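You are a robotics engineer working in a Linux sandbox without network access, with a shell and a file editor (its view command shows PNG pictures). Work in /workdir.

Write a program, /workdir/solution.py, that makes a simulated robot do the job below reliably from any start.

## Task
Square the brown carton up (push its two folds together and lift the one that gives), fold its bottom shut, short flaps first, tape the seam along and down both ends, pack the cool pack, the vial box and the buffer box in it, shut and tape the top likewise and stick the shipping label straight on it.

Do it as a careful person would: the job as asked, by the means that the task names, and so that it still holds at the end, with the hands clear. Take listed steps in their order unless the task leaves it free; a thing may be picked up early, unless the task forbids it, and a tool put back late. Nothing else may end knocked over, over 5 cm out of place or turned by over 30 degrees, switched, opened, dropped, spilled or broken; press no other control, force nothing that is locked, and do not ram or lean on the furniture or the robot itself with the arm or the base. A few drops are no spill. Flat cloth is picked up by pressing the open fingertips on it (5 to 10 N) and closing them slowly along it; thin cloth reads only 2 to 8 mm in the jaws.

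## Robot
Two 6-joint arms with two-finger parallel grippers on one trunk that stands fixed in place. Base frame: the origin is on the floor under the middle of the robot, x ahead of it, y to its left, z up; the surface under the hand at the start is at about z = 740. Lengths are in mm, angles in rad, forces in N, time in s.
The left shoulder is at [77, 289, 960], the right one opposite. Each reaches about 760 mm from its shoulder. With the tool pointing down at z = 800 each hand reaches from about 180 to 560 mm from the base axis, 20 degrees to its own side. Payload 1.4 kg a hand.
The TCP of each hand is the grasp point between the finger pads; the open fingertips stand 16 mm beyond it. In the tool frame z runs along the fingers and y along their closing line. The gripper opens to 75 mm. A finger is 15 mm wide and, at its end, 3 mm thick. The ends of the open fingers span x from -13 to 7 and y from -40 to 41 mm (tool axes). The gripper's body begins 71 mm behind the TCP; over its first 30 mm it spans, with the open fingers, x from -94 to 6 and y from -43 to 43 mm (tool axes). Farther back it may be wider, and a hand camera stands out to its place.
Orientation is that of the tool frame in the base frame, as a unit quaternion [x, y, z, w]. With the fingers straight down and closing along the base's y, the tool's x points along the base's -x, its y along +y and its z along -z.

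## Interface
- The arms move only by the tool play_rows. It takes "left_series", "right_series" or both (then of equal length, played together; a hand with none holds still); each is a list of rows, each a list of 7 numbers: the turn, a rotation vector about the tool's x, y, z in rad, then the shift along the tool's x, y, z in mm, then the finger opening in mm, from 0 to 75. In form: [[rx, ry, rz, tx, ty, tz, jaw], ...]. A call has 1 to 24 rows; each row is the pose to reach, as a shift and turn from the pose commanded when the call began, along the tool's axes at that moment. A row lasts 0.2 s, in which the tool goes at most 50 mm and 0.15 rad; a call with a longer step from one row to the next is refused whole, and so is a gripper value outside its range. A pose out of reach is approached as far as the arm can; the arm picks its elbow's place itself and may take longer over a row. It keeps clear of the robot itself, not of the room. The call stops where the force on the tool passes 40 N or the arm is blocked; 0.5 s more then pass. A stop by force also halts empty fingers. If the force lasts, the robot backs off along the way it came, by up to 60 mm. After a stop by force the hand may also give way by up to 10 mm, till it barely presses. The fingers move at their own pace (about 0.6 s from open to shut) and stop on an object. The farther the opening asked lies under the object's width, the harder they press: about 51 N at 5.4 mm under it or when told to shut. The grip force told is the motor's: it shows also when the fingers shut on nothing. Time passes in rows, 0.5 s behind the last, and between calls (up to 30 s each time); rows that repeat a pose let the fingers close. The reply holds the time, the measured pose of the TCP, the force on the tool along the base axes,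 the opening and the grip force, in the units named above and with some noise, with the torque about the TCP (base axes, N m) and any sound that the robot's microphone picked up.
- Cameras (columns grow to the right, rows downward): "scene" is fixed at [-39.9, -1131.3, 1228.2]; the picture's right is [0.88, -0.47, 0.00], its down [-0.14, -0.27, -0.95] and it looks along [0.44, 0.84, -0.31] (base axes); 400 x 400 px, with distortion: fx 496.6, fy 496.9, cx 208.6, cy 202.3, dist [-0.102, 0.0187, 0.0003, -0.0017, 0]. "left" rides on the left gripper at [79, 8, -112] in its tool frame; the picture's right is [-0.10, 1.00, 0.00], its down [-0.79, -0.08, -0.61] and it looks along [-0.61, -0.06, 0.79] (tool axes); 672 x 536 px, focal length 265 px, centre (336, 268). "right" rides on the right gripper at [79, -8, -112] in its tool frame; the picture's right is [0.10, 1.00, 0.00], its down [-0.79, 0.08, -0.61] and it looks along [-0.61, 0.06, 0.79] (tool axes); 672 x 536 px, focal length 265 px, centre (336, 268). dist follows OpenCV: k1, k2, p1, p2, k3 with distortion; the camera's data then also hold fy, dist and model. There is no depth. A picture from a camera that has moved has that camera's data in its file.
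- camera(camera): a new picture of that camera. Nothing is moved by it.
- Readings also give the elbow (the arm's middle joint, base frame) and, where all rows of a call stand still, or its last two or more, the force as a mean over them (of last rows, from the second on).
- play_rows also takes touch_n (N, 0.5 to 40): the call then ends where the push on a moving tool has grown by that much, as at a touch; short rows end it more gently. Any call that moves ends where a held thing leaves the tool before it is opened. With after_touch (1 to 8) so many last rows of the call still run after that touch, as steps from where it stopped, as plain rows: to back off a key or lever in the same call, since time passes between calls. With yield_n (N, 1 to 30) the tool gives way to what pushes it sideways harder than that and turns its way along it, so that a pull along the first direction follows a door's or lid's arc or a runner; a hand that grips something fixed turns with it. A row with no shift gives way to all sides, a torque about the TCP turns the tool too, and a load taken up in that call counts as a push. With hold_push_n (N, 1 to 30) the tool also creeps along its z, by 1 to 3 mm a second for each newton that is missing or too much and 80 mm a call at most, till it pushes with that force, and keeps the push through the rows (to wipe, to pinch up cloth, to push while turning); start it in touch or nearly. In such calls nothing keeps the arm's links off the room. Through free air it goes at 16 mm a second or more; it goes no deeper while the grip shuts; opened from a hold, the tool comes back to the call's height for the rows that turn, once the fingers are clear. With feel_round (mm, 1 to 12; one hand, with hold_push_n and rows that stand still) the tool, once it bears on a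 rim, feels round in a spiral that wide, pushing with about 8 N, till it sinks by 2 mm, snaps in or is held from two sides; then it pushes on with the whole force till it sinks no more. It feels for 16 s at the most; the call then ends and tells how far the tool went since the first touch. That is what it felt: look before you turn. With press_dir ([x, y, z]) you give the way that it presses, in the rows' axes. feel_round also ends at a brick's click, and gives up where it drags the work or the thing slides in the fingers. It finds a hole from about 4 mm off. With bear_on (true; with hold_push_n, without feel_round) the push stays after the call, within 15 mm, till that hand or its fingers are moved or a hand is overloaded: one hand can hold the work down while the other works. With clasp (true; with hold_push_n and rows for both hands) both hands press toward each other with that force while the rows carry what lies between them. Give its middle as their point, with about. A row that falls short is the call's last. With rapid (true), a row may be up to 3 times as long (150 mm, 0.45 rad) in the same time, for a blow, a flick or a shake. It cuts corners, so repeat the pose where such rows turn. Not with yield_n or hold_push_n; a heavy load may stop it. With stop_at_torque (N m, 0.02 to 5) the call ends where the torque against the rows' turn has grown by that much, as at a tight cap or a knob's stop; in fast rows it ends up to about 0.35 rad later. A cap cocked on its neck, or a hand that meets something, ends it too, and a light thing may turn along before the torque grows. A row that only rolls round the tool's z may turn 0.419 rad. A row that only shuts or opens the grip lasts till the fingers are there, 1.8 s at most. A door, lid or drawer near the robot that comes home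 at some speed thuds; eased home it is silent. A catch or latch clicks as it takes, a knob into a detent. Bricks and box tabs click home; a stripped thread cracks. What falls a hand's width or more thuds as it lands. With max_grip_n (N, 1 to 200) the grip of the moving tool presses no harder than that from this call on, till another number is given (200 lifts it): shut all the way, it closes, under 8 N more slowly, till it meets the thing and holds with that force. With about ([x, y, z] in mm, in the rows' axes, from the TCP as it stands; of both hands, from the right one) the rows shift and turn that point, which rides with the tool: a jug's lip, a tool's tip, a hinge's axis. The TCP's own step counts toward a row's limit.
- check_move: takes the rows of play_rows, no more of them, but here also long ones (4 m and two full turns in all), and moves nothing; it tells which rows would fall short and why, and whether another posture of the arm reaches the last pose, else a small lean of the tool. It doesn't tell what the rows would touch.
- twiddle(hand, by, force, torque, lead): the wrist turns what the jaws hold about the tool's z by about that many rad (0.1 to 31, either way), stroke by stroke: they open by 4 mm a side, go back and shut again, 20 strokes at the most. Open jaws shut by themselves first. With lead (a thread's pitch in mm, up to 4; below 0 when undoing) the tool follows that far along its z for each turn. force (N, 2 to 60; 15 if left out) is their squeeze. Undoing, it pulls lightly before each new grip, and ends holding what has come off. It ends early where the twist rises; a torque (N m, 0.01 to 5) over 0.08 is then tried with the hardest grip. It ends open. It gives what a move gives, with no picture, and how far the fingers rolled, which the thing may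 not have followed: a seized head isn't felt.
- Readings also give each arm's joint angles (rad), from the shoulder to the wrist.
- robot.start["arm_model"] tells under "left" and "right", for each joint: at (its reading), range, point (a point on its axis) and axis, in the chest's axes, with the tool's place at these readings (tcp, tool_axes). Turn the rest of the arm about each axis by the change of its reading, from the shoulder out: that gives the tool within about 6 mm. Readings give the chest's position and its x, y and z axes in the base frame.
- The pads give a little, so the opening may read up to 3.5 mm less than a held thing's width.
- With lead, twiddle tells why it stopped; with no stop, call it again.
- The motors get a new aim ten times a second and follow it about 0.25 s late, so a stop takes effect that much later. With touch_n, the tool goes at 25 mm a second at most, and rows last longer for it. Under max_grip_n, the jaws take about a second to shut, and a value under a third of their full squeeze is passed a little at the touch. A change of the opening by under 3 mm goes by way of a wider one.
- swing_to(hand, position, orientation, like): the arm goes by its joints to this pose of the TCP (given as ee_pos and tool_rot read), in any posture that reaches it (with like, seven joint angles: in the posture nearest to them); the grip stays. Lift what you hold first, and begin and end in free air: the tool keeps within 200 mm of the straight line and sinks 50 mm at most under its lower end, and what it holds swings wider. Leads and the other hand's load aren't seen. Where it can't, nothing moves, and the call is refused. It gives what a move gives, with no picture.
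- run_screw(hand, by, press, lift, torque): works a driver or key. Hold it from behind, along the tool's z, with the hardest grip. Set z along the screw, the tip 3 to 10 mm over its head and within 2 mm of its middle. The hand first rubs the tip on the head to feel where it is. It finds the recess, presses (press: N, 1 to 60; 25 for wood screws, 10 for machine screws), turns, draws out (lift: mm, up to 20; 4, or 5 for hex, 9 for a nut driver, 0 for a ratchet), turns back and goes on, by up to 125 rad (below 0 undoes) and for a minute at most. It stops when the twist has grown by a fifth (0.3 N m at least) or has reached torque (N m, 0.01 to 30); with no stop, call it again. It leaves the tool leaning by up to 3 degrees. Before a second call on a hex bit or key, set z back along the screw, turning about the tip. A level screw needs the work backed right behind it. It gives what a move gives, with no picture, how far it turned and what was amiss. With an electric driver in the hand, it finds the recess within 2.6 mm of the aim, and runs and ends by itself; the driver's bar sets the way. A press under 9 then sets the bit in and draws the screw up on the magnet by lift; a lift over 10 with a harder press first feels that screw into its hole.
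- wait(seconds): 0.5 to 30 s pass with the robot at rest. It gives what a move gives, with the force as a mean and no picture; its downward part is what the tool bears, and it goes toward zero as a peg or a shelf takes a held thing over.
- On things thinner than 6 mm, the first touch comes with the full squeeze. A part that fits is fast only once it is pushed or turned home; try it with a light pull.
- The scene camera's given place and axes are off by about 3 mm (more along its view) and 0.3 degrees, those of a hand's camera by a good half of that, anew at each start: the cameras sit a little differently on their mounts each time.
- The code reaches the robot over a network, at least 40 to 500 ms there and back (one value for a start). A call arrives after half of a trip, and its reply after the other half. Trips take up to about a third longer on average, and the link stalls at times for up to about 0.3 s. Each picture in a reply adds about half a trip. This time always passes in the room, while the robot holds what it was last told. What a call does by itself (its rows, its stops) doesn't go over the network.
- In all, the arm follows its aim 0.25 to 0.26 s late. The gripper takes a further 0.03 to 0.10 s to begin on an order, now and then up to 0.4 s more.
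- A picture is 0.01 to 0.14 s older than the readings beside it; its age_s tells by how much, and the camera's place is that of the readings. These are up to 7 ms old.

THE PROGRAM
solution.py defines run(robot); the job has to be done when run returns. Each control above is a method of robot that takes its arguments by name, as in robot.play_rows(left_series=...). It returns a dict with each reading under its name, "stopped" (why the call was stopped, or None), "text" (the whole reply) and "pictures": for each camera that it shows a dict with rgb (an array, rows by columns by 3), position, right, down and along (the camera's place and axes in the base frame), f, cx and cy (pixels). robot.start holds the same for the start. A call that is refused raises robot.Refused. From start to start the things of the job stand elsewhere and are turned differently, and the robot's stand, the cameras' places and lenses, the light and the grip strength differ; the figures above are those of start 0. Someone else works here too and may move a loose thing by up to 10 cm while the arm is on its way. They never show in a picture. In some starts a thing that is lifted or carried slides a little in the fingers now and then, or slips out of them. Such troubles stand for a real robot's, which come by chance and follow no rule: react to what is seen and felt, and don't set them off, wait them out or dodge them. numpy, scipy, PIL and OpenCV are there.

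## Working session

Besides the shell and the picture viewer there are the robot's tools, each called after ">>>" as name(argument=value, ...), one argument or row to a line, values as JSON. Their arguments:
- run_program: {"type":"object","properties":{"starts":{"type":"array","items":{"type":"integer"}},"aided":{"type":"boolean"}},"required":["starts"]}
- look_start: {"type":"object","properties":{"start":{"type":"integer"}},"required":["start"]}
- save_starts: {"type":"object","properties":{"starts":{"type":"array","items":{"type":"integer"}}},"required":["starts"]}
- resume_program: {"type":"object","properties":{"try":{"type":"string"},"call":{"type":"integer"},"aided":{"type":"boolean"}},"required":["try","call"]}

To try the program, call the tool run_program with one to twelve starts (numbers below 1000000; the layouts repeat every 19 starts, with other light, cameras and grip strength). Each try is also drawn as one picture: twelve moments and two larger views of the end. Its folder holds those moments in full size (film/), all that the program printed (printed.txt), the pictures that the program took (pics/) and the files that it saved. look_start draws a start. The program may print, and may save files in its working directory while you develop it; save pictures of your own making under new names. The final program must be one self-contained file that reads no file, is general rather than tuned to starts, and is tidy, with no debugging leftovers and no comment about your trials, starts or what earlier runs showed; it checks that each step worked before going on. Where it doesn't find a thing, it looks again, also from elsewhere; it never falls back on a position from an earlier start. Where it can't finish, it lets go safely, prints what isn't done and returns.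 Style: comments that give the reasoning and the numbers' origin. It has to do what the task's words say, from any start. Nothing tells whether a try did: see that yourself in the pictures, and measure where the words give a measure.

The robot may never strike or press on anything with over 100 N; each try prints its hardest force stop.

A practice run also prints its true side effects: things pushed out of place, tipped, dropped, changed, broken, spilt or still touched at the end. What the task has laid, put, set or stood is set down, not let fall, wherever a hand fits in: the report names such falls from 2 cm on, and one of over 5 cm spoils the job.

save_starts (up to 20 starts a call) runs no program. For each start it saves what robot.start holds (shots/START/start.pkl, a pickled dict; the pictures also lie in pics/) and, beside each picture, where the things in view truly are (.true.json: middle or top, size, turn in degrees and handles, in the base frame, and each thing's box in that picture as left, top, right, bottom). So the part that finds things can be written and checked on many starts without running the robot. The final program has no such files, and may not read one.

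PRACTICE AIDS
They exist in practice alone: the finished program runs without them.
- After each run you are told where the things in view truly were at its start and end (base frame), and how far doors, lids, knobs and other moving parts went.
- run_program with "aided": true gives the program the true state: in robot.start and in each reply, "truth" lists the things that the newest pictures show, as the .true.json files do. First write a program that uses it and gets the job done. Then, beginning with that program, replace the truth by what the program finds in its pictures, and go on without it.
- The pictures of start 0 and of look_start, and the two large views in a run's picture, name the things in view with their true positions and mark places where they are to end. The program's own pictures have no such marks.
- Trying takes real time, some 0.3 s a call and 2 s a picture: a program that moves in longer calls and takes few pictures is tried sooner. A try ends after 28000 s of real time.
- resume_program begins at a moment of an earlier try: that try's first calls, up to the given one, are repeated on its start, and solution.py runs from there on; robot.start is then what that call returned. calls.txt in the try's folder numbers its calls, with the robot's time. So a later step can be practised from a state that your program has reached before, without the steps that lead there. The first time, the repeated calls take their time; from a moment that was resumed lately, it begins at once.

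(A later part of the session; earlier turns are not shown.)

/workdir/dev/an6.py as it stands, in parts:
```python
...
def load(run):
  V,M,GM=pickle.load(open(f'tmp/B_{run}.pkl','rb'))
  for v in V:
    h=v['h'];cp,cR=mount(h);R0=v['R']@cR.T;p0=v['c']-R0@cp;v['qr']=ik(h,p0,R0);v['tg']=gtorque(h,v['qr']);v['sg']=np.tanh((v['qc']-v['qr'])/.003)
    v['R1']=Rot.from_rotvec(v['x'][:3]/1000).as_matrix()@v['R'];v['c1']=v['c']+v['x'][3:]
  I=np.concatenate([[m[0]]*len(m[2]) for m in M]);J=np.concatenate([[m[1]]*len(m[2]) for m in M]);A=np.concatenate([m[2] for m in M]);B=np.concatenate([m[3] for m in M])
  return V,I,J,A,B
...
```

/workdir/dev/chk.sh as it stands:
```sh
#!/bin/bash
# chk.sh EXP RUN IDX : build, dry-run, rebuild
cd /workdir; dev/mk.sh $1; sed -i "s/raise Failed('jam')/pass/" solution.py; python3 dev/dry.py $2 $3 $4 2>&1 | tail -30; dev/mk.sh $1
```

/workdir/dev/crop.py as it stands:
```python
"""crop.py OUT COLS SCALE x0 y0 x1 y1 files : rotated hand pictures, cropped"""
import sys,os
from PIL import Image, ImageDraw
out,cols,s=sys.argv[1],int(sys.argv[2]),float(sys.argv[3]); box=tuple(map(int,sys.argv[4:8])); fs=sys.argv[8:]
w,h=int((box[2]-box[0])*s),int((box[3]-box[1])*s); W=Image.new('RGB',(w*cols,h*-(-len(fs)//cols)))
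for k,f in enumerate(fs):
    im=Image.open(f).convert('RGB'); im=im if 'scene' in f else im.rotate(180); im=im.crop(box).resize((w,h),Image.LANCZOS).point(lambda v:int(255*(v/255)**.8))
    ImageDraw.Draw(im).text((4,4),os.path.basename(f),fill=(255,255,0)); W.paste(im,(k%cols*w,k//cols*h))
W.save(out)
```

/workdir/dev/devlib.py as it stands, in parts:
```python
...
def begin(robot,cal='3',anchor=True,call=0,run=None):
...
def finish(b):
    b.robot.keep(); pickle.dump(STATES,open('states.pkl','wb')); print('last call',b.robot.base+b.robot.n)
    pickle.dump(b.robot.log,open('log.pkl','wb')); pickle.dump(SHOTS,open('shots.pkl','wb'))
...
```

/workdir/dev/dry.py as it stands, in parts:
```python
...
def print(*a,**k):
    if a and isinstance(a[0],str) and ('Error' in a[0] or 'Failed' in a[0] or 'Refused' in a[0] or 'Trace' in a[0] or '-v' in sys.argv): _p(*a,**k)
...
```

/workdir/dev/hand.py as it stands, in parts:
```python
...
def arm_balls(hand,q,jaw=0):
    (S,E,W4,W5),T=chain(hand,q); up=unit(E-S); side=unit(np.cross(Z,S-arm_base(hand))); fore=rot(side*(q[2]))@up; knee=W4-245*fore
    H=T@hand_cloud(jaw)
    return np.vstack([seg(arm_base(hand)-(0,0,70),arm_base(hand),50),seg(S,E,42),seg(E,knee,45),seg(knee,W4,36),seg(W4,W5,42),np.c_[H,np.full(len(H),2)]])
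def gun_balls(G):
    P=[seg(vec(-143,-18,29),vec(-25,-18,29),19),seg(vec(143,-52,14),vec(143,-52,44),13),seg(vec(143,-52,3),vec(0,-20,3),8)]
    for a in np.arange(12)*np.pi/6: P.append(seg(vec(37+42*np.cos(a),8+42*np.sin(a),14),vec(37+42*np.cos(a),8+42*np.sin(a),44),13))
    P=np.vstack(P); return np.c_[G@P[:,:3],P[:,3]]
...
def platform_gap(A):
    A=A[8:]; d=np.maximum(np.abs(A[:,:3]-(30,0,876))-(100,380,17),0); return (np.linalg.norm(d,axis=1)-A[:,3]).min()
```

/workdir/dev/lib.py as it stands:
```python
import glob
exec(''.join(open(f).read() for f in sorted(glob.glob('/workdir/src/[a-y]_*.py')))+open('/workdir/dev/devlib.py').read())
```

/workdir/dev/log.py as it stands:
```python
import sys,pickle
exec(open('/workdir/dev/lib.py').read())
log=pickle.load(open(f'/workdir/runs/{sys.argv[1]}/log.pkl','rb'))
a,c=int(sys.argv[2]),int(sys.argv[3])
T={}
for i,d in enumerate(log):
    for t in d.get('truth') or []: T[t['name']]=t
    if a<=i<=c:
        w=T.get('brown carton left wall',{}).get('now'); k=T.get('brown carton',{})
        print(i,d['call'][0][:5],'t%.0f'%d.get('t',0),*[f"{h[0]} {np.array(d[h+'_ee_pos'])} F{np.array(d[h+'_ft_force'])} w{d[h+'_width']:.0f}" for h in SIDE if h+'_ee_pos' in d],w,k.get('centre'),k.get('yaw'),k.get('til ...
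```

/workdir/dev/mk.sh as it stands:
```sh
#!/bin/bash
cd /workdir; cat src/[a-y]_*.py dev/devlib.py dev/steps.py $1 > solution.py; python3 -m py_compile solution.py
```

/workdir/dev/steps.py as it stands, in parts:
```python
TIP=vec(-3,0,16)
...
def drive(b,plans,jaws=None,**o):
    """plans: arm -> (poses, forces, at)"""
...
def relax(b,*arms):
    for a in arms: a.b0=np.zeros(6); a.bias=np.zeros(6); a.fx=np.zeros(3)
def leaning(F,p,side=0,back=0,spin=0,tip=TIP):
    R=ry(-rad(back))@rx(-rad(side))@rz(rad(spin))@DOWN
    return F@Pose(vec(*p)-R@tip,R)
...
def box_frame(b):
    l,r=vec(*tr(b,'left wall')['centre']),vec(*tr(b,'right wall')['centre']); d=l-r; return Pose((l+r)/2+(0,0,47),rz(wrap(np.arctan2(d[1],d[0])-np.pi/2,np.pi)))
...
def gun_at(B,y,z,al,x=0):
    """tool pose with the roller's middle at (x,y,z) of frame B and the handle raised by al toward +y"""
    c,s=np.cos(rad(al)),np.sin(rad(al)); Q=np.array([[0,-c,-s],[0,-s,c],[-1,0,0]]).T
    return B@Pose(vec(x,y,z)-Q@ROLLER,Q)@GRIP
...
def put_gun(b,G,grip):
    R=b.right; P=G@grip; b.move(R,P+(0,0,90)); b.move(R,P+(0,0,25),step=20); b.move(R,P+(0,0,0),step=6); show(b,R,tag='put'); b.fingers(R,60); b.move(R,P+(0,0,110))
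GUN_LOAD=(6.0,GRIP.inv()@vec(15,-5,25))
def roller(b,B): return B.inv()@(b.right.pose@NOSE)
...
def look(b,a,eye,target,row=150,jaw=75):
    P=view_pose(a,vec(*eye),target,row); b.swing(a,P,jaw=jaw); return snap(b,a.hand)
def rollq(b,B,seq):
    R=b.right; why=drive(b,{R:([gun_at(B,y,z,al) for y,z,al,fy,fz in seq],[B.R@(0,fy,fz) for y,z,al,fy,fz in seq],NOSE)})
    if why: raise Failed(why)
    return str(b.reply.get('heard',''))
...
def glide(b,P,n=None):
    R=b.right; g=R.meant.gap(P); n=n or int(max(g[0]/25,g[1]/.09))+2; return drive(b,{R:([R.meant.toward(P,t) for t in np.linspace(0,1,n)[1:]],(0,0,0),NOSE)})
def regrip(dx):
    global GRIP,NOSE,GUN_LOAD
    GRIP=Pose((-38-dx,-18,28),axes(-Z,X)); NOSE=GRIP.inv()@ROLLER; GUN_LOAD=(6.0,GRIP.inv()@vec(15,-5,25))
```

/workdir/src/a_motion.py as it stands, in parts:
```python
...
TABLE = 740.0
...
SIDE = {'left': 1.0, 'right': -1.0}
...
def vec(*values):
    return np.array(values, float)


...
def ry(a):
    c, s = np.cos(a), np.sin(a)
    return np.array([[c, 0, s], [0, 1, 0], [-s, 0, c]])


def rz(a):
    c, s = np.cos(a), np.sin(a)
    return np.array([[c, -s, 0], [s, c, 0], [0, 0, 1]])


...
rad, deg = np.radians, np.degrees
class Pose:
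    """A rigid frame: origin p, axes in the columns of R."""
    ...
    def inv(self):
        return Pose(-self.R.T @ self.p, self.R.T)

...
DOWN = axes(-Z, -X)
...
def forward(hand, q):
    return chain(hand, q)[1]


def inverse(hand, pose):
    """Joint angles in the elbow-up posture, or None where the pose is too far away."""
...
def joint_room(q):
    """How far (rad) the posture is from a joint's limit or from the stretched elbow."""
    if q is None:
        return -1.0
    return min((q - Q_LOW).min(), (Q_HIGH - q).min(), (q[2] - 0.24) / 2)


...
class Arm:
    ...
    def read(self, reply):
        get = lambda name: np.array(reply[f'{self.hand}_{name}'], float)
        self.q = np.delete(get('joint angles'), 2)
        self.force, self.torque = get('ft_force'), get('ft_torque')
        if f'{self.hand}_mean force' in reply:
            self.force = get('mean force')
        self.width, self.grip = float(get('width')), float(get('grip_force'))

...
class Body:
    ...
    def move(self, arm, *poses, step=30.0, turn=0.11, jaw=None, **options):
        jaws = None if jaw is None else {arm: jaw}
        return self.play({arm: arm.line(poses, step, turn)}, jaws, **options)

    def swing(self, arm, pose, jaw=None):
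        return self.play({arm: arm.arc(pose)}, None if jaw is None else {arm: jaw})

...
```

View /workdir/tmp/m.png

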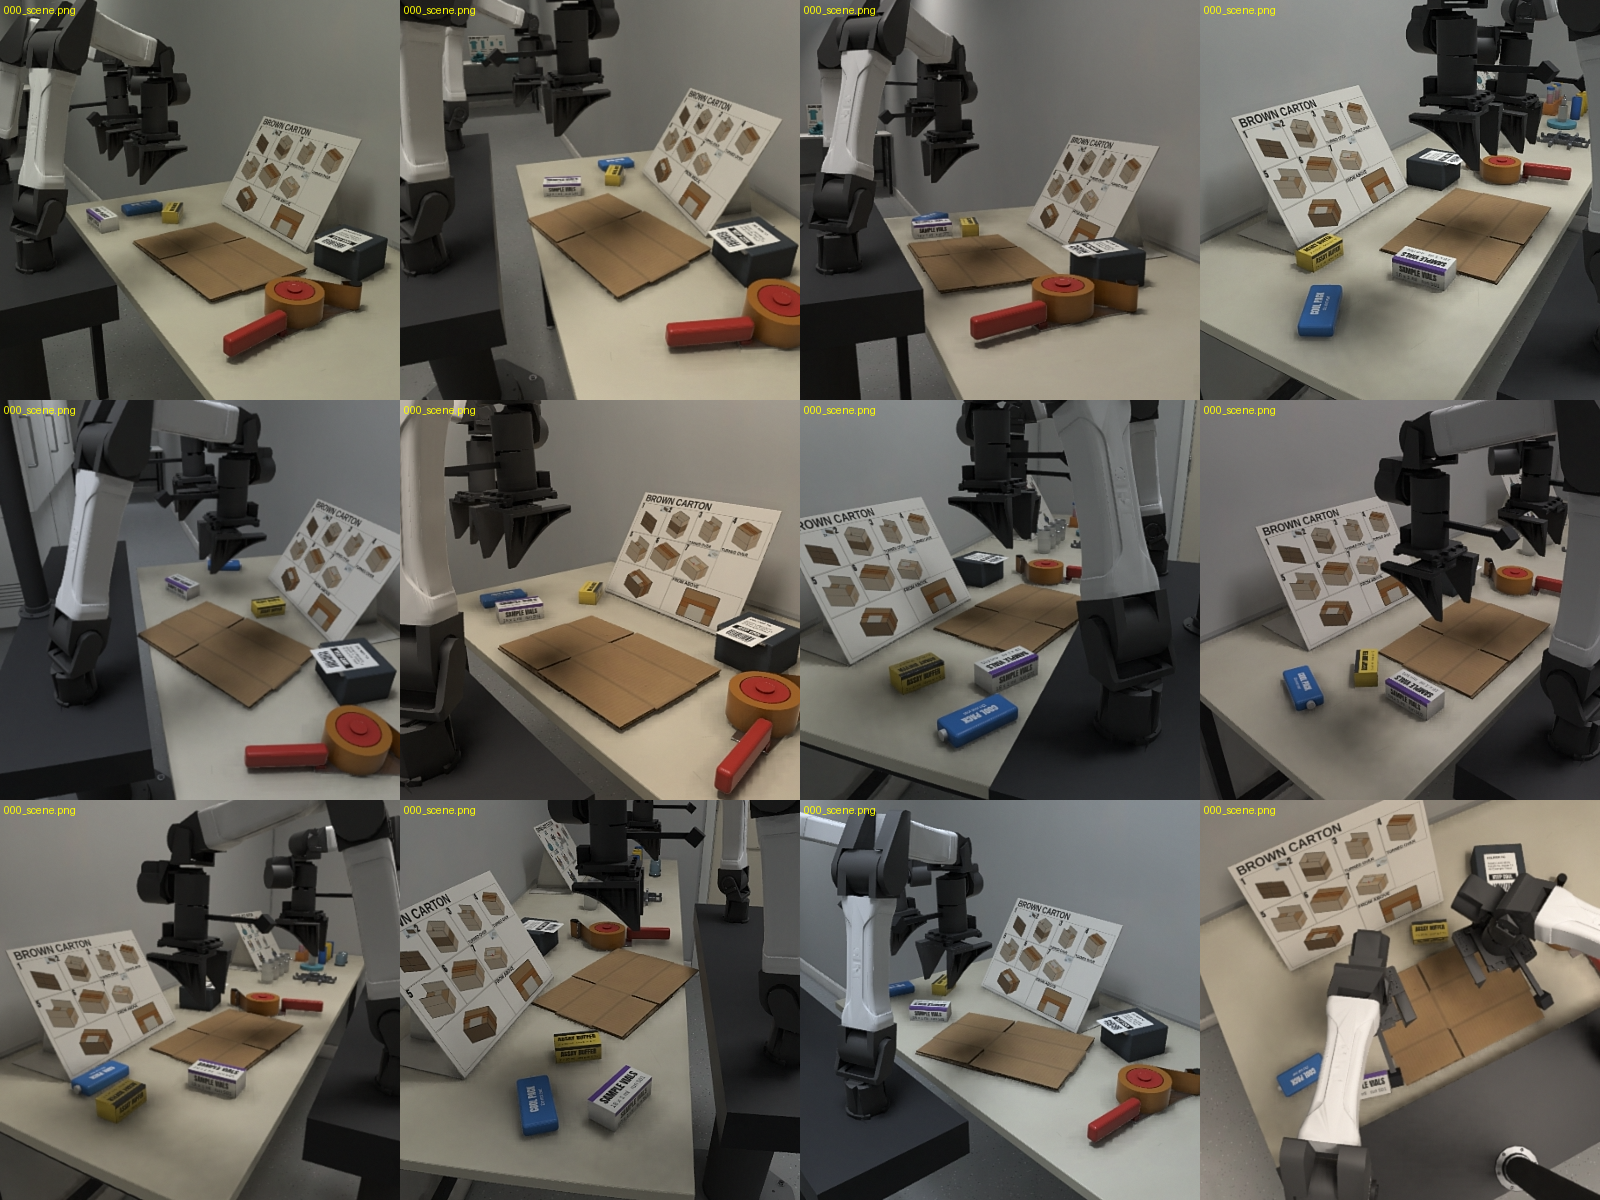

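```bash
cd /workdir; cat > tmp/s1.py <<'E'
exec(open('/workdir/dev/lib.py').read()); exec(open('/workdir/dev/steps.py').read()); exec(open('/workdir/dev/hand.py').read())
def gap(A,B):
    t=cKDTree(A[:,:3]); best=1e9
    big=A[A[:,3]>3]; best=min(best,(np.linalg.norm(big[:,None,:3]-B[None,:,:3],axis=2)-big[:,None,3]-B[None,:,3]).min())
    d,i=t.query(B[:,:3]); return min(best,(d-A[i,3]-B[:,3]).min())
rng=np.random.default_rng(0)
for a1 in (40,):
 for psi in (0,15,30,45,60,75,90):
  for cx,cy in ((390,0),(390,-70),(430,0),(430,-70),(430,-140),(460,-70)):
    out=[]
    for top in (920,848):
        B=Pose((cx,cy,top),rz(rad(psi)))
        st=[inverse('right',gun_at(B,y,z,al)) for y,z,al in ((-140,-50,96),(-125,-50,96),(-120,15,96))]
        tp=[inverse('right',gun_at(B,y,z,al)) for y,z,al in ((-50,11,85),(40,11,65),(110,11,a1))]
        P=[gun_at(B,y,z,al) for y,z,al in ((120,15,a1),(125,-45,a1))]; en=[inverse('right',p) for p in P]
        r=[min(joint_room(q) for q in Q) for Q in (st,tp,en)]
        s=' '.join('%.2f'%x for x in r)
        if min(r)>0.03:
            A=np.vstack([np.vstack([arm_balls('right',q,22)[::2],gun_balls(p@GRIP.inv())]) for q,p in zip(en,P)]); best=(-99,)
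            s+=' plat %.0f'%min(platform_gap(arm_balls('right',q)) for q in en+st)
            for k in range(60):
                x,y=rng.choice([0,50]),rng.uniform(-95,30); az,le,sp=rng.uniform(-np.pi,np.pi),rad(rng.uniform(0,40)),rng.uniform(-np.pi,np.pi)
                Q=rz(az)@ry(le)@rz(sp-az)@DOWN; H=Pose(B@(x,y,0)-Q@TIP,Q); q=inverse('left',H)
                if joint_room(q)<.15: continue
                g=gap(arm_balls('left',q)[::2],A)
                if g>best[0]: best=(g,x,y,deg(az),deg(le),deg(sp))
            s+=' L '+str(np.round(best).astype(int))
        out.append(s)
    print(a1,psi,cx,cy,' || '.join(out))
E
time python tmp/s1.py
```

```text
40 0 390 0 0.32 0.15 -1.00 || 0.12 0.25 0.21 plat 32 L [  18    0    9 -176   15 -152]
40 0 390 -70 0.26 0.29 0.28 plat 44 L [ -12    0   -9  149   33 -116] || 0.04 0.29 0.28 plat 41 L [ -14    0  -73  127   36 -153]
40 0 430 0 0.41 -1.00 -1.00 || 0.25 0.18 -1.00
40 0 430 -70 0.35 0.36 0.35 plat 43 L [ -8   0 -45 115  36 -99] || 0.17 0.36 0.35 plat 40 L [ -12    0   27  102   19 -109]
40 0 430 -140 0.35 0.42 0.40 plat 48 L [-10   0  26 134  35  -8] || 0.16 0.39 0.40 plat 45 L [-13   0 -17 161  37 -28]
40 0 460 -70 0.44 0.41 0.37 plat 41 L [ -16    0  -89  116   39 -135] || 0.28 0.41 0.40 plat 38 L [ 14   0 -10 145  38 -42]
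40 15 390 0 0.42 0.43 0.41 plat 44 L [ -4   0  27 154  37 -32] || 0.26 0.43 0.41 plat 40 L [-22  50   8 114  26  28]
40 15 390 -70 0.38 0.46 0.44 plat 49 L [  -2   50  -19  128   39 -139] || 0.21 0.39 0.44 plat 40 L [  6  50 -42 153  37  15]
40 15 430 0 0.55 0.48 0.44 plat 43 L [-30  50 -34 136  39 -58] || 0.35 0.50 0.49 plat 40 L [ -2   0   4 165  23  40]
40 15 430 -70 0.51 0.54 0.52 plat 48 L [ -13    0  -24  103   29 -153] || 0.34 0.50 0.52 plat 45 L [ -6  50   1 130  35   1]
40 15 430 -140 0.53 0.60 0.57 plat 52 L [ -11    0   -3  109   34 -110] || 0.35 0.42 0.39 plat 49 L [ -7  50 -18 148  30  59]
40 15 460 -70 0.61 0.60 0.58 plat 48 L [ -8   0   7 141  27  29] || 0.36 0.59 0.58 plat 45 L [ -8   0 -32 117  36 -60]
40 30 390 0 0.60 0.62 0.60 plat 49 L [  -9    0  -56  158   36 -157] || 0.36 0.54 0.52 plat 29 L [  0  50 -52 169  36  61]
40 30 390 -70 0.58 0.64 0.61 plat 52 L [ -7   0 -31 121  26  44] || 0.36 0.43 0.35 plat 29 L [-13  50  13 144  38 -53]
40 30 430 0 0.74 0.70 0.68 plat 49 L [  -3   50   22  151   17 -135] || 0.40 0.67 0.54 plat 39 L [ 13   0 -57 152  33  68]
40 30 430 -70 0.72 0.74 0.62 plat 52 L [  -4   50   14  152   36 -103] || 0.40 0.55 0.36 plat 39 L [ 0  0 26 98 28 25]
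40 30 430 -140 0.73 0.64 0.54 plat 54 L [-99] || 0.41 0.42 0.21 plat 39 L [  8  50   8 146  28  20]
40 30 460 -70 0.75 0.82 0.64 plat 52 L [  -9    0   20  128   28 -106] || 0.44 0.56 0.38 plat 43 L [  16    0  -15 -169   40   40]
40 45 390 0 0.75 0.79 0.60 plat 51 L [-12  50  19 136  39  20] || 0.44 0.52 0.32 plat 9 L [-10  50  11 175  22  44]
40 45 390 -70 0.68 0.62 0.52 plat 51 L [  8  50  14 149  18  63] || 0.43 0.39 0.17 plat 9 L [ 2  0 -6 65 30 10]
40 45 430 0 0.78 0.82 0.60 plat 52 L [-11  50  -8 162  24  67] || 0.50 0.53 0.33 plat 39 L [   0    0  -86  146   34 -129]
40 45 430 -70 0.68 0.69 0.53 plat 53 L [  -9   50   16  141   17 -153] || 0.50 0.44 0.18 plat 39 L [ 0  0 28 67 27 65]
40 45 430 -140 0.51 0.47 0.36 plat 53 L [  0  50 -10 161  27  58] || 0.51 0.30 0.04 plat 39 L [  -4    0  -24   76   39 -130]
40 45 460 -70 0.69 0.73 0.53 plat 52 L [  0  50   0 139  37 -53] || 0.55 0.45 0.19 plat 39 L [ -16    0   24  155    6 -149]
40 60 390 0 0.63 0.64 0.51 plat 52 L [ 43  50 -77 106  36  21] || 0.55 0.43 0.14 plat 5 L [ 49  50 -40  54  24  65]
40 60 390 -70 0.46 0.42 0.29 plat 52 L [56 50 13 82 13 63] || 0.46 0.23 -0.00
40 60 430 0 0.61 0.66 0.52 plat 50 L [ 35   0 -85  82  38  62] || 0.61 0.43 0.15 plat 23 L [ 31  50  -6  89  34 -69]
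40 60 430 -70 0.46 0.44 0.30 plat 50 L [ 74  50 -43  99  20  71] || 0.46 0.26 0.01
40 60 430 -140 0.31 0.28 0.10 plat 46 L [ 37   0 -29  96  38  50] || 0.31 0.04 -0.11
40 60 460 -70 0.46 0.47 0.33 plat 49 L [ 29  50  14  89  40 -11] || 0.46 0.29 0.02
40 75 390 0 0.41 0.40 0.25 plat 49 L [101  50 -16  76  30 -44] || 0.41 0.20 -0.02
40 75 390 -70 0.27 0.26 0.05 plat 44 L [ 66   0 -92 161  26  29] || 0.27 -0.00 -0.14
40 75 430 0 0.40 0.43 0.27 plat 46 L [ 79  50 -36 171   9  60] || 0.40 0.24 -0.01
40 75 430 -70 0.26 0.28 0.08 plat 46 L [ 56   0 -22  94  38 -41] || 0.26 0.04 -0.13
40 75 430 -140 0.13 0.18 0.00 || 0.13 -0.06 -0.30
40 75 460 -70 0.26 0.31 0.11 plat 44 L [  33   50  -29 -172   32   50] || 0.26 0.08 -0.10
40 90 390 0 0.22 0.27 0.06 plat 44 L [ 70  50   6  86  14 -57] || 0.22 0.02 -0.14
40 90 390 -70 0.09 0.13 0.00 || 0.09 -0.06 -0.28
40 90 430 0 0.17 0.27 0.10 plat 38 L [ 78  50  -3  82  29 -82] || 0.20 0.08 -0.11
40 90 430 -70 0.08 0.11 0.01 || 0.08 -0.03 -0.24
40 90 430 -140 -1.00 -1.11 -0.93 || -1.00 -1.40 -0.51
40 90 460 -70 -1.00 0.10 0.05 || 0.07 0.03 -0.15
real	0m5.420s
user	0m5.174s
sys	0m0.407s
```

```bash
cd /workdir; cat > tmp/s2.py <<'E'
exec(open('/workdir/dev/lib.py').read())
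rows=[]
for r in sorted(glob.glob('/workdir/runs/0[2-5]*_start7')):
    try: S=pickle.load(open(r+'/states.pkl','rb')); L=pickle.load(open(r+'/log.pkl','rb'))
    except Exception: continue
    base=min(S)
    for k in S:
        d=L[k-base]
        for h in SIDE:
            if h+'_joint angles' not in d or d.get('stopped') or d['call'][0]!='play_rows' or h+'_series' not in d['call'][1]: continue
            q=np.delete(d[h+'_joint angles'],2); a=S[k][h]['aim']; g=forward(h,q).gap(forward(h,a)); rows.append((g[0],g[1],r[-10:],k,h,a-q))
np.set_printoptions(precision=2)
for key in (0,1):
    for x in sorted(rows,key=lambda x:-x[key])[:8]: print('%.1f %.3f'%x[:2],*x[2:])
    print()
S=pickle.load(open('/workdir/runs/056_start7/states.pkl','rb'));L=pickle.load(open('/workdir/runs/056_start7/log.pkl','rb'))
for k in (199,200,201):
    q=np.delete(L[k-188]['right_joint angles'],2); a=S[k]['right']['aim']; print(k,forward('right',q).gap(forward('right',a)),a-q)
E
python tmp/s2.py
```

```text
91.1 0.268 055_start7 203 left [ 0.    0.14  0.08  0.01  0.14 -0.03]
89.4 0.272 055_start7 219 left [ 0.05  0.16  0.04  0.04  0.14 -0.03]
87.8 0.260 056_start7 196 left [-0.    0.13  0.08  0.02  0.14 -0.03]
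80.8 0.262 044_start7 99 right [ 0.02  0.03  0.06  0.15 -0.04  0.04]
77.1 0.253 057_start7 204 left [ 0.05  0.15  0.01  0.06  0.15 -0.02]
76.3 0.247 044_start7 98 right [ 0.02  0.04  0.05  0.14 -0.03  0.04]
75.4 0.242 044_start7 100 right [ 0.01  0.04  0.05  0.14 -0.03  0.04]
70.3 0.220 044_start7 97 right [ 0.01  0.04  0.05  0.12 -0.01  0.03]

22.7 0.279 055_start7 220 left [ 0.11  0.11 -0.05  0.08  0.25  0.07]
21.6 0.276 057_start7 205 left [ 0.11  0.09 -0.04  0.07  0.25  0.08]
89.4 0.272 055_start7 219 left [ 0.05  0.16  0.04  0.04  0.14 -0.03]
91.1 0.268 055_start7 203 left [ 0.    0.14  0.08  0.01  0.14 -0.03]
62.8 0.268 056_start7 201 right [ 0.02 -0.02 -0.05 -0.12 -0.06  0.09]
80.8 0.262 044_start7 99 right [ 0.02  0.03  0.06  0.15 -0.04  0.04]
87.8 0.260 056_start7 196 left [-0.    0.13  0.08  0.02  0.14 -0.03]
51.9 0.256 046_start7 156 right [ 0.02 -0.01 -0.05 -0.14 -0.04  0.06]

199 (np.float64(39.351399546957076), np.float64(0.14043989376721486)) [ 0.01 -0.   -0.04 -0.1   0.01 -0.  ]
200 (np.float64(53.28479901996948), np.float64(0.21312792154056084)) [ 0.01 -0.02 -0.05 -0.11 -0.03  0.05]
201 (np.float64(62.778018910142976), np.float64(0.26828483962643557)) [ 0.02 -0.02 -0.05 -0.12 -0.06  0.09]
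```

```bash
cd /workdir; cat > dev/e28.py <<'E'
def run(robot):
    b=begin(robot,'7',call=197,run='056_start7');L,R=b.left,b.right
    try:
        B=Pose(*MEMO['B'])+(0,0,0); regrip(7.8); R.load=GUN_LOAD; al=96
        def lag(): g=forward('right',R.q).gap(forward('right',R.aim)); return '%.0f %.3f'%g
        z=-50; glide(b,gun_at(B,-145,z,al)); rollq(b,B,[(y,z,al,0,0) for y in (-138,-131,-126,-124)])
        for f in (2.5,3,3.5,4,4.5,5):
            h=rollq(b,B,[(-123.5,v,al,f,0) for v in np.linspace(z,z+8,4)]); z+=8; print('f',f,h,roller(b,B),R.force,lag())
        try:
            for f in (5.5,6,6.5,7,7.5,8,9,10):
                h=rollq(b,B,[(-123.5,z,al,f,0)]*10); print('f',f,h,roller(b,B),R.force,lag())
        except Failed as e: print(e)
        relax(b,R); glide(b,gun_at(B,-150,z,al))
        P=lambda z:leaning(B,(4,10,z),20,0)
        drive(b,{L:([P(z) for z in (0,0,0,10,30,60)],[(0,0,-f) for f in (18,10,3,0,0,0)],TIP)}); relax(b,L); b.swing(L,Pose((350,250,1030),DOWN))
        glide(b,gun_at(B,-300,60,100)); print(b.reply.get('heard')); Q=rz(rad(70)); G=Pose(vec(420,-400,TABLE)-Q@(37,8,0),Q); b.swing(R,G@GRIP+(0,0,160)); put_gun(b,G,GRIP); R.load=None; relax(b,R)
        b.move(R,R.meant+(0,0,60)); look(b,R,(330,-370,1000),(385,-113,880))
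    except Exception as e: print(repr(e))
    finish(b)
E
dev/chk.sh dev/e28.py 056_start7 9
```

```text
dry ok, t=67
```

>>> resume_program(
  try="056_start7",
  call=197,
  aided=true,
)

```text
start 7: the program ran to its end; ended at 430 s after 31 calls; force stops 0; side effects: none; picture: runs/059_start7/film.png
truly, at the start (base frame, mm): brown carton middle [415.0, 75.0, 742.0], turned -90.0 degrees; cool pack middle [554.0, 380.0, 752.0], turned 157.0 degrees; brown carton inside top [370.0, 75.0, 818.0], turned -90.0 degrees; vial box middle [370.0, 260.0, 760.0], turned -2.0 degrees; buffer box middle [502.0, 255.0, 758.0], turned -47.0 degrees; shipping label middle [600.0, -225.0, 815.0], turned -90.0 degrees; brown carton back bottom flap middle [326.0, -75.0, 751.0], turned to 0.0 degrees (shut 90.0, open 0.0); brown carton left bottom flap middle [330.0, 110.0, 748.0], turned to 0.0 degrees (shut 90.0, open 0.0); brown carton back wall middle [415.0, -75.0, 751.0], turned to 178.0 degrees (shut 90.0, open 0.0); brown carton front bottom flap middle [326.0, 75.0, 742.0], turned to 0.0 degrees (shut 90.0, open 0.0); brown carton left wall middle [415.0, 110.0, 748.0], turned to 2.0 degrees (shut 90.0, open 0.0); brown carton back top flap middle [504.0, -75.0, 751.0], turned to 0.0 degrees (shut 90.0, open 0.0); brown carton left top flap middle [500.0, 110.0, 748.0], turned to 0.0 degrees (shut 90.0, open 0.0); brown carton front top flap middle [504.0, 75.0, 742.0], turned to 0.0 degrees (shut 90.0, open 0.0); red tape gun middle [439.0, -351.0, 769.0], turned 10.0 degrees; label feeder middle [626.0, -225.0, 777.0], turned -90.0 degrees
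truly, at the end (base frame, mm): brown carton middle [311.0, 0.0, 866.0], turned -90.0 degrees; cool pack middle [554.0, 380.0, 752.0], turned 157.0 degrees; brown carton inside top [387.0, 0.0, 911.0], turned -90.0 degrees; vial box middle [300.0, 448.0, 760.0], turned 0.0 degrees; buffer box middle [429.0, 452.0, 758.0], turned 1.0 degrees; shipping label middle [600.0, -225.0, 815.0], turned -90.0 degrees; brown carton right wall middle [388.0, -113.0, 866.0], turned to 89.3 degrees (shut 90.0, open 0.0); brown carton right bottom flap middle [388.0, -75.0, 909.0], turned to 95.7 degrees (shut 90.0, open 0.0); brown carton left bottom flap middle [387.0, 73.0, 910.0], turned to 94.3 degrees (shut 90.0, open 0.0); brown carton left wall middle [388.0, 111.0, 866.0], turned to 89.3 degrees (shut 90.0, open 0.0); brown carton right top flap middle [387.0, -113.0, 782.0], turned to -0.0 degrees (shut 90.0, open 0.0); brown carton front bottom flap middle [349.0, 0.0, 917.0], turned to 90.5 degrees (shut 90.0, open 0.0); brown carton back bottom flap middle [426.0, -2.0, 917.0], turned to 90.6 degrees (shut 90.0, open 0.0); brown carton left top flap middle [388.0, 111.0, 782.0], turned to 0.0 degrees (shut 90.0, open 0.0); brown carton back wall middle [464.0, -2.0, 866.0], turned to 90.7 degrees (shut 90.0, open 0.0); red tape gun middle [438.0, -471.0, 769.0], turned 70.0 degrees
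truly, parts that move: brown carton back bottom flap turns from 90 (shut) to 0 (open) degrees: 0 at the start, 0 to 90.6 on the way, 90.6 at the end; brown carton left bottom flap turns from 90 (shut) to 0 (open) degrees: 0 at the start, 0 to 94.3 on the way, 94.3 at the end; brown carton back wall turns from 90 (shut) to 0 (open) degrees: 178 at the start, 90.7 to 178 on the way, 90.7 at the end; brown carton front bottom flap turns from 90 (shut) to 0 (open) degrees: 0 at the start, 0 to 90.6 on the way, 90.5 at the end; brown carton left wall turns from 90 (shut) to 0 (open) degrees: 2 at the start, 2 to 89.3 on the way, 89.3 at the end; brown carton back top flap turns from 90 (shut) to 0 (open) degrees: 0 at the start, 0 to 1.2 on the way, 0.5 at the end; brown carton left top flap turns from 90 (shut) to 0 (open) degrees: 0 at the start, 0 to 0 on the way, 0 at the end; brown carton front top flap turns from 90 (shut) to 0 (open) degrees: 0 at the start, -0.7 to 0 on the way, -0 at the end
f 2.5  [  -0.5 -123.1  -42.3] [ 2.5 -2.3 -7.5] 50 0.201
f 3  [  -1.6 -122.9  -35.6] [ 0.  -2.  -7.7] 53 0.217
f 3.5  [  -1.8 -122.4  -28. ] [ 0.6 -2.2 -9.2] 56 0.229
f 4  [  -2.6 -122.3  -22.3] [ 0.4 -2.6 -7.7] 60 0.249
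f 4.5  [  -2.2 -121.7  -14.5] [ 1.4 -3.2 -7.2] 62 0.258
f 5 rip [ -4.  -89.7  11.5] [ 0.7 -1.  -5.1] 48 0.176
f 5.5  [ -3.9 -80.5  16.9] [-0.1 -0.  -5.7] 46 0.161
f 6  [ -4.3 -76.6  18.9] [ 0.3 -0.2 -5.2] 46 0.162
f 6.5  [ -4.7 -71.9  21.9] [-0.2 -0.5 -5.2] 46 0.160
f 7  [ -4.9 -68.2  24. ] [ 0.4  0.1 -5.3] 46 0.161
f 7.5  [ -5.7 -65.   25.5] [ 0.1 -0.3 -6.9] 47 0.165
f 8  [ -7.  -59.   28.8] [-0.1  0.2 -5.9] 46 0.161
f 9  [ -9.1 -52.4  32.5] [ 0.4 -0.  -6.8] 47 0.166
f 10  [ -9.8 -44.9  37.5] [-0.2 -1.4 -6.1] 48 0.167
snap
#222 put r at [ 436.4 -508.6  779.6] off [ 20.6 -22.1  11.7] turn [-5.3 -4.3  0.3] F [-4.9  2.   2.1] w 22.0 g 57 
last call 228
```

```bash
cd /workdir; python dev/crop.py tmp/m.png 1 2 200 250 472 536 $(ls runs/059_start7/pics/*right.png | tail -1)
```

```text
(no output)
```

View /workdir/tmp/m.png

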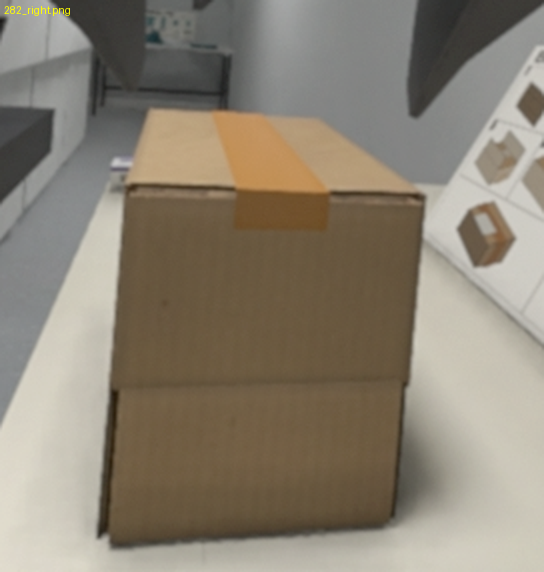

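```bash
cd /workdir; cat > dev/e29.py <<'E'
def run(robot):
    b=begin(robot,'7',call=197,run='056_start7');L,R=b.left,b.right
    try:
        B=Pose(*MEMO['B'])+(0,0,0); regrip(7.8); R.load=GUN_LOAD; al=96
        def lag(): g=forward('right',R.q).gap(forward('right',R.aim)); return '%.0f %.3f'%g
        for mode in (0,1):
          z=-45; relax(b,R); glide(b,gun_at(B,-150,z,al)); rollq(b,B,[(y,z,al,0,0) for y in (-138,-131,-126,-124)])
          try:
            for f in (5,6,6.5,7,7.5,8,9,10,11,12,14):
                if mode==0: h=rollq(b,B,[(-123.5,z,al,f,0)]*9)
                else: h=rollq(b,B,[(-123.5,v,al,f,0) for v in (z,z+1,z+2,z+3,z+4,z+5,z+6,z+3,z)])
                print('f',f,h,roller(b,B),R.force,lag(),box_frame(b).p)
          except Failed as e: print(f,e)
          if box_frame(b).p[1]>5: break
    except Exception as e: print(repr(e))
    finish(b)
E
dev/chk.sh dev/e29.py 056_start7 9
```

```text
dry ok, t=64
```

>>> resume_program(
  try="056_start7",
  call=197,
  aided=true,
)

```text
start 7: the program ran to its end; ended at 398 s after 16 calls; force stops 0; side effects: sample carton back bottom is still touched; sh gun is still touched; picture: runs/060_start7/film.png
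truly, at the start (base frame, mm): brown carton middle [415.0, 75.0, 742.0], turned -90.0 degrees; cool pack middle [554.0, 380.0, 752.0], turned 157.0 degrees; brown carton inside top [370.0, 75.0, 818.0], turned -90.0 degrees; vial box middle [370.0, 260.0, 760.0], turned -2.0 degrees; buffer box middle [502.0, 255.0, 758.0], turned -47.0 degrees; shipping label middle [600.0, -225.0, 815.0], turned -90.0 degrees; brown carton back bottom flap middle [326.0, -75.0, 751.0], turned to 0.0 degrees (shut 90.0, open 0.0); brown carton left bottom flap middle [330.0, 110.0, 748.0], turned to 0.0 degrees (shut 90.0, open 0.0); brown carton back wall middle [415.0, -75.0, 751.0], turned to 178.0 degrees (shut 90.0, open 0.0); brown carton front bottom flap middle [326.0, 75.0, 742.0], turned to 0.0 degrees (shut 90.0, open 0.0); brown carton left wall middle [415.0, 110.0, 748.0], turned to 2.0 degrees (shut 90.0, open 0.0); brown carton back top flap middle [504.0, -75.0, 751.0], turned to 0.0 degrees (shut 90.0, open 0.0); brown carton left top flap middle [500.0, 110.0, 748.0], turned to 0.0 degrees (shut 90.0, open 0.0); brown carton front top flap middle [504.0, 75.0, 742.0], turned to 0.0 degrees (shut 90.0, open 0.0); red tape gun middle [439.0, -351.0, 769.0], turned 10.0 degrees; label feeder middle [626.0, -225.0, 777.0], turned -90.0 degrees
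truly, at the end (base frame, mm): brown carton middle [311.0, 4.0, 866.0], turned -90.0 degrees; cool pack middle [554.0, 380.0, 752.0], turned 157.0 degrees; brown carton inside top [387.0, 4.0, 911.0], turned -90.0 degrees; vial box middle [300.0, 448.0, 760.0], turned 0.0 degrees; buffer box middle [429.0, 452.0, 758.0], turned 1.0 degrees; shipping label middle [600.0, -225.0, 815.0], turned -90.0 degrees; brown carton front bottom flap middle [349.0, 4.0, 917.0], turned to 90.4 degrees (shut 90.0, open 0.0); brown carton back bottom flap middle [426.0, 2.0, 917.0], turned to 90.5 degrees (shut 90.0, open 0.0); brown carton left bottom flap middle [387.0, 77.0, 912.0], turned to 92.3 degrees (shut 90.0, open 0.0); red tape gun middle [370.0, -200.0, 976.0], turned 177.0 degrees; brown carton right bottom flap middle [388.0, -71.0, 911.0], turned to 93.3 degrees (shut 90.0, open 0.0); brown carton back wall middle [464.0, 3.0, 866.0], turned to 90.7 degrees (shut 90.0, open 0.0); brown carton left wall middle [387.0, 115.0, 866.0], turned to 89.3 degrees (shut 90.0, open 0.0); brown carton right wall middle [388.0, -109.0, 866.0], turned to 89.3 degrees (shut 90.0, open 0.0); brown carton front top flap middle [311.0, 4.0, 778.0], turned to -0.0 degrees (shut 90.0, open 0.0); brown carton left top flap middle [387.0, 115.0, 782.0], turned to 0.0 degrees (shut 90.0, open 0.0)
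truly, parts that move: brown carton back bottom flap turns from 90 (shut) to 0 (open) degrees: 0 at the start, 0 to 90.6 on the way, 90.5 at the end; brown carton left bottom flap turns from 90 (shut) to 0 (open) degrees: 0 at the start, 0 to 93.7 on the way, 92.3 at the end; brown carton back wall turns from 90 (shut) to 0 (open) degrees: 178 at the start, 90.7 to 178 on the way, 90.7 at the end; brown carton front bottom flap turns from 90 (shut) to 0 (open) degrees: 0 at the start, 0 to 90.5 on the way, 90.4 at the end; brown carton left wall turns from 90 (shut) to 0 (open) degrees: 2 at the start, 2 to 89.3 on the way, 89.3 at the end; brown carton back top flap turns from 90 (shut) to 0 (open) degrees: 0 at the start, 0 to 0 on the way, 0 at the end; brown carton left top flap turns from 90 (shut) to 0 (open) degrees: 0 at the start, 0 to 0 on the way, 0 at the end; brown carton front top flap turns from 90 (shut) to 0 (open) degrees: 0 at the start, -0.1 to 0 on the way, -0 at the end
f 5 rip [   0.6 -121.7  -40.7] [-1.2 -4.9 -7.8] 61 0.274 [388.5  -1.  913. ]
f 6  [   1.1 -121.1  -39.7] [-1.5 -6.2 -5.9] 65 0.300 [388.5  -1.  913. ]
f 6.5  [   1.  -119.8  -38.9] [-0.3 -6.5 -5.6] 67 0.312 [388.5  -1.  913. ]
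f 7  [   1.  -119.8  -38.9] [-0.6 -7.2 -5.6] 69 0.326 [388.5  -1.  913. ]
f 7.5  [   0.6 -119.2  -38.9] [-0.8 -8.1 -5.5] 71 0.340 [388.5  -1.  913. ]
f 8  [   1.  -118.6  -38.4] [ 0.1 -7.6 -6.6] 73 0.353 [388.5  -1.  913. ]
9 stopped in row 9 (right hand): the arm was blocked; the commanded pose is now the measured one
f 5 rip [  -0.2 -119.2  -39.3] [ 0.5 -3.  -1. ] 49 0.240 [388.   0. 913.]
f 6  [   0.1 -117.3  -40.3] [-1.2 -7.9 -3.6] 54 0.269 [388.    0.5 913. ]
6.5 stopped in row 9 (right hand): the arm was blocked; the commanded pose is now the measured one
last call 213
```

```bash
cd /workdir; python dev/log.py 060_start7 0 16; python - <<'E'
import pickle,numpy as np
np.set_printoptions(precision=2,suppress=True,linewidth=170)
L=pickle.load(open('runs/060_start7/log.pkl','rb'))
for i,d in enumerate(L[1:]): print(i+1,d['t'],np.array(d['right_joint angles']),np.array(d['right_ft_torque']),np.array(d['call'][1].get('right_series',[[0]])[-1]))
E
```

```text
0 start t362 l [383.6  11.1 930. ] F[-1.5  1.8 23.2] w0 r [ 377.8 -221.7 1148.2] F[-2.  -2.6 -8.4] w22 89.3 [311.0, 0.0, 866.0] -90.0 90 
1 play_ t363 l [383.5  11.1 930. ] F[-2.3  2.4 23.6] w0 r [ 375.7 -202.5 1078.5] F[ 0.7 -2.  -0.7] w22 89.3 [311.0, 0.0, 866.0] -90.0 90 
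2 play_ t365 l [383.5  11.  930. ] F[-2.5  1.3 23.6] w0 r [ 376.  -176.7 1077.3] F[-2.1 -3.7 -5.8] w22 89.3 [311.0, 0.0, 866.0] -90.0 90 
3 play_ t368 l [383.4  11.1 929.9] F[-1.7  2.2 22.9] w0 r [ 376.4 -174.6 1079.3] F[-0.9 -4.4 -7.7] w22 89.3 [311.0, 0.0, 866.0] -90.0 90 
4 play_ t370 l [383.4  11.1 929.9] F[-3.   2.1 23.5] w0 r [ 376.4 -174.2 1079.6] F[-1.5 -6.7 -5.7] w22 89.3 [311.0, 0.0, 866.0] -90.0 90 
5 play_ t373 l [383.3  11.1 929.9] F[-2.6  0.9 23.7] w0 r [ 376.1 -173.8 1080. ] F[-0.2 -6.1 -6.2] w22 89.3 [311.0, 0.0, 866.0] -90.0 90 
6 play_ t376 l [383.3  11.1 929.8] F[-1.5  2.7 23.5] w0 r [ 376.1 -173.5 1080.1] F[-0.3 -6.1 -5.8] w22 89.3 [311.0, 0.0, 866.0] -90.0 90 
7 play_ t378 l [383.2  11.1 929.8] F[-2.5  2.4 23.3] w0 r [ 376.1 -173.2 1080.1] F[-1.1 -8.8 -5.2] w22 89.3 [311.0, 0.0, 866.0] -90.0 90 
8 play_ t381 l [383.2  11.2 929.8] F[-1.9  1.7 23.8] w0 r [ 376.  -172.9 1080.4] F[-0.3 -7.4 -7.5] w22 89.3 [311.0, 0.0, 866.0] -90.0 90 
9 play_ t384 l [384.    8.1 937. ] F[1.5 0.1 2.2] w0 r [ 373.5 -179.5 1055.7] F[-0.4 -1.4 -0.6] w22 89.3 [311.0, 0.0, 866.0] -90.0 90 stopped in row 9 (right hand): the arm was blocked; the commanded pose is now the measured one
10 swing t385 l [384.4   8.6 936.8] F[ 1.4 -0.4  1.7] w0 r [ 370.3 -181.  1034.7] F[-1.1  1.1  0. ] w22 89.3 [311.0, 0.0, 866.0] -90.0 90 
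11 play_ t386 l [384.4   8.6 936.8] F[ 1.7 -0.2  1.5] w0 r [ 374.5 -203.8 1085. ] F[ 2.3  3.4 -3.9] w22 89.3 [311.0, 0.0, 866.0] -90.0 90 
12 play_ t388 l [384.4   8.6 936.8] F[ 1.4 -0.1  2.3] w0 r [ 375.8 -176.5 1077.5] F[-2.6 -4.1 -5.9] w22 89.3 [311.0, 0.0, 866.0] -90.0 90 
13 play_ t391 l [384.4   9.8 936.5] F[1.4 0.5 3.1] w0 r [ 374.9 -174.1 1079.4] F[ 0.5 -3.  -1. ] w22 89.3 [311.0, 2.0, 866.0] -90.0 90 
14 play_ t394 l [384.3  11.4 936.7] F[0.5 0.2 3.7] w0 r [ 375.8 -172.9 1078.9] F[-1.2 -7.9 -3.6] w22 89.3 [311.0, 3.0, 866.0] -90.0 90 
15 play_ t397 l [384.4  12.3 936.9] F[0.9 0.9 0.5] w0 r [ 372.9 -177.4 1055.3] F[ 0.4 -0.6 -2.1] w22 89.3 [311.0, 4.0, 866.0] -90.0 90 stopped in row 9 (right hand): the arm was blocked; the commanded pose is now the measured one
16 swing t398 l [384.5  12.4 936.9] F[-0.4 -0.8  1.1] w0 r [ 368.8 -180.  1031.8] F[ 0.7  2.1 -1.7] w22 89.3 [311.0, 4.0, 866.0] -90.0 90 
1 363.3 [ 0.53 -0.69  0.    2.72 -0.52  2.07  0.1 ] [-0.01  0.14  0.04] [ -0.     0.03   0.02  83.47   7.45 -15.81   0.  ]
2 364.9 [ 0.65 -0.61  0.    2.7  -0.58  2.19  0.11] [-0.03  0.05  0.06] [ 0.   -0.    0.04 -1.96 28.9   3.06  0.  ]
3 367.7 [ 0.66 -0.6   0.    2.69 -0.59  2.21  0.11] [-0.6  -0.17 -0.02] [ -0.09  -0.03   0.13 -11.78  24.5   -1.47   0.  ]
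4 370.3 [ 0.66 -0.6   0.    2.69 -0.59  2.21  0.11] [-0.8  -0.03 -0.01] [-0.02 -0.    0.03 -1.95  5.05 -0.1   0.  ]
5 372.9 [ 0.66 -0.6   0.    2.69 -0.58  2.21  0.12] [-0.86 -0.1   0.04] [-0.01 -0.    0.01 -0.94  2.54 -0.04  0.  ]
6 375.5 [ 0.66 -0.6   0.    2.69 -0.58  2.21  0.12] [-0.92 -0.04  0.03] [-0.01 -0.    0.01 -0.92  2.55 -0.04  0.  ]
7 378.1 [ 0.67 -0.6   0.    2.69 -0.58  2.21  0.12] [-1.01 -0.09  0.03] [-0.01 -0.    0.01 -0.9   2.56 -0.04  0.  ]
8 380.8 [ 0.67 -0.6   0.    2.68 -0.58  2.21  0.12] [-1.05 -0.16  0.01] [-0.01 -0.    0.01 -0.88  2.57 -0.03  0.  ]
9 383.9 [ 0.66 -0.59  0.    2.69 -0.5   2.23  0.1 ] [ 0.01 -0.03 -0.03] [-0.02 -0.    0.03 -1.75  5.16 -0.09  0.  ]
10 384.9 [ 0.66 -0.58  0.    2.7  -0.43  2.21  0.12] [ 0.12 -0.09 -0.06] [0]
11 386.3 [ 0.53 -0.71  0.    2.72 -0.53  2.07  0.1 ] [ 0.02 -0.05 -0.05] [ -0.05  -0.21   0.13 -64.01 -18.16  -1.07   0.  ]
12 387.9 [ 0.66 -0.6   0.    2.7  -0.59  2.21  0.11] [-0.05  0.05  0.1 ] [ 0.01  0.02  0.02  6.67 28.79  4.52  0.  ]
13 390.7 [ 0.66 -0.61  0.    2.69 -0.58  2.21  0.12] [-0.73  0.11 -0.06] [-0.08 -0.01  0.11 -1.31 21.28 -4.21  0.  ]
14 393.5 [ 0.67 -0.6   0.    2.69 -0.59  2.21  0.12] [-0.71 -0.07  0.08] [-0.02 -0.    0.03 -1.95  5.05 -0.09  0.  ]
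15 396.7 [ 0.67 -0.59  0.    2.7  -0.5   2.22  0.12] [ 0.   -0.02 -0.05] [-0.01 -0.    0.01 -0.94  2.54 -0.03  0.  ]
16 397.7 [ 0.66 -0.58  0.    2.71 -0.43  2.21  0.12] [ 0.18 -0.1  -0.07] [0]
```

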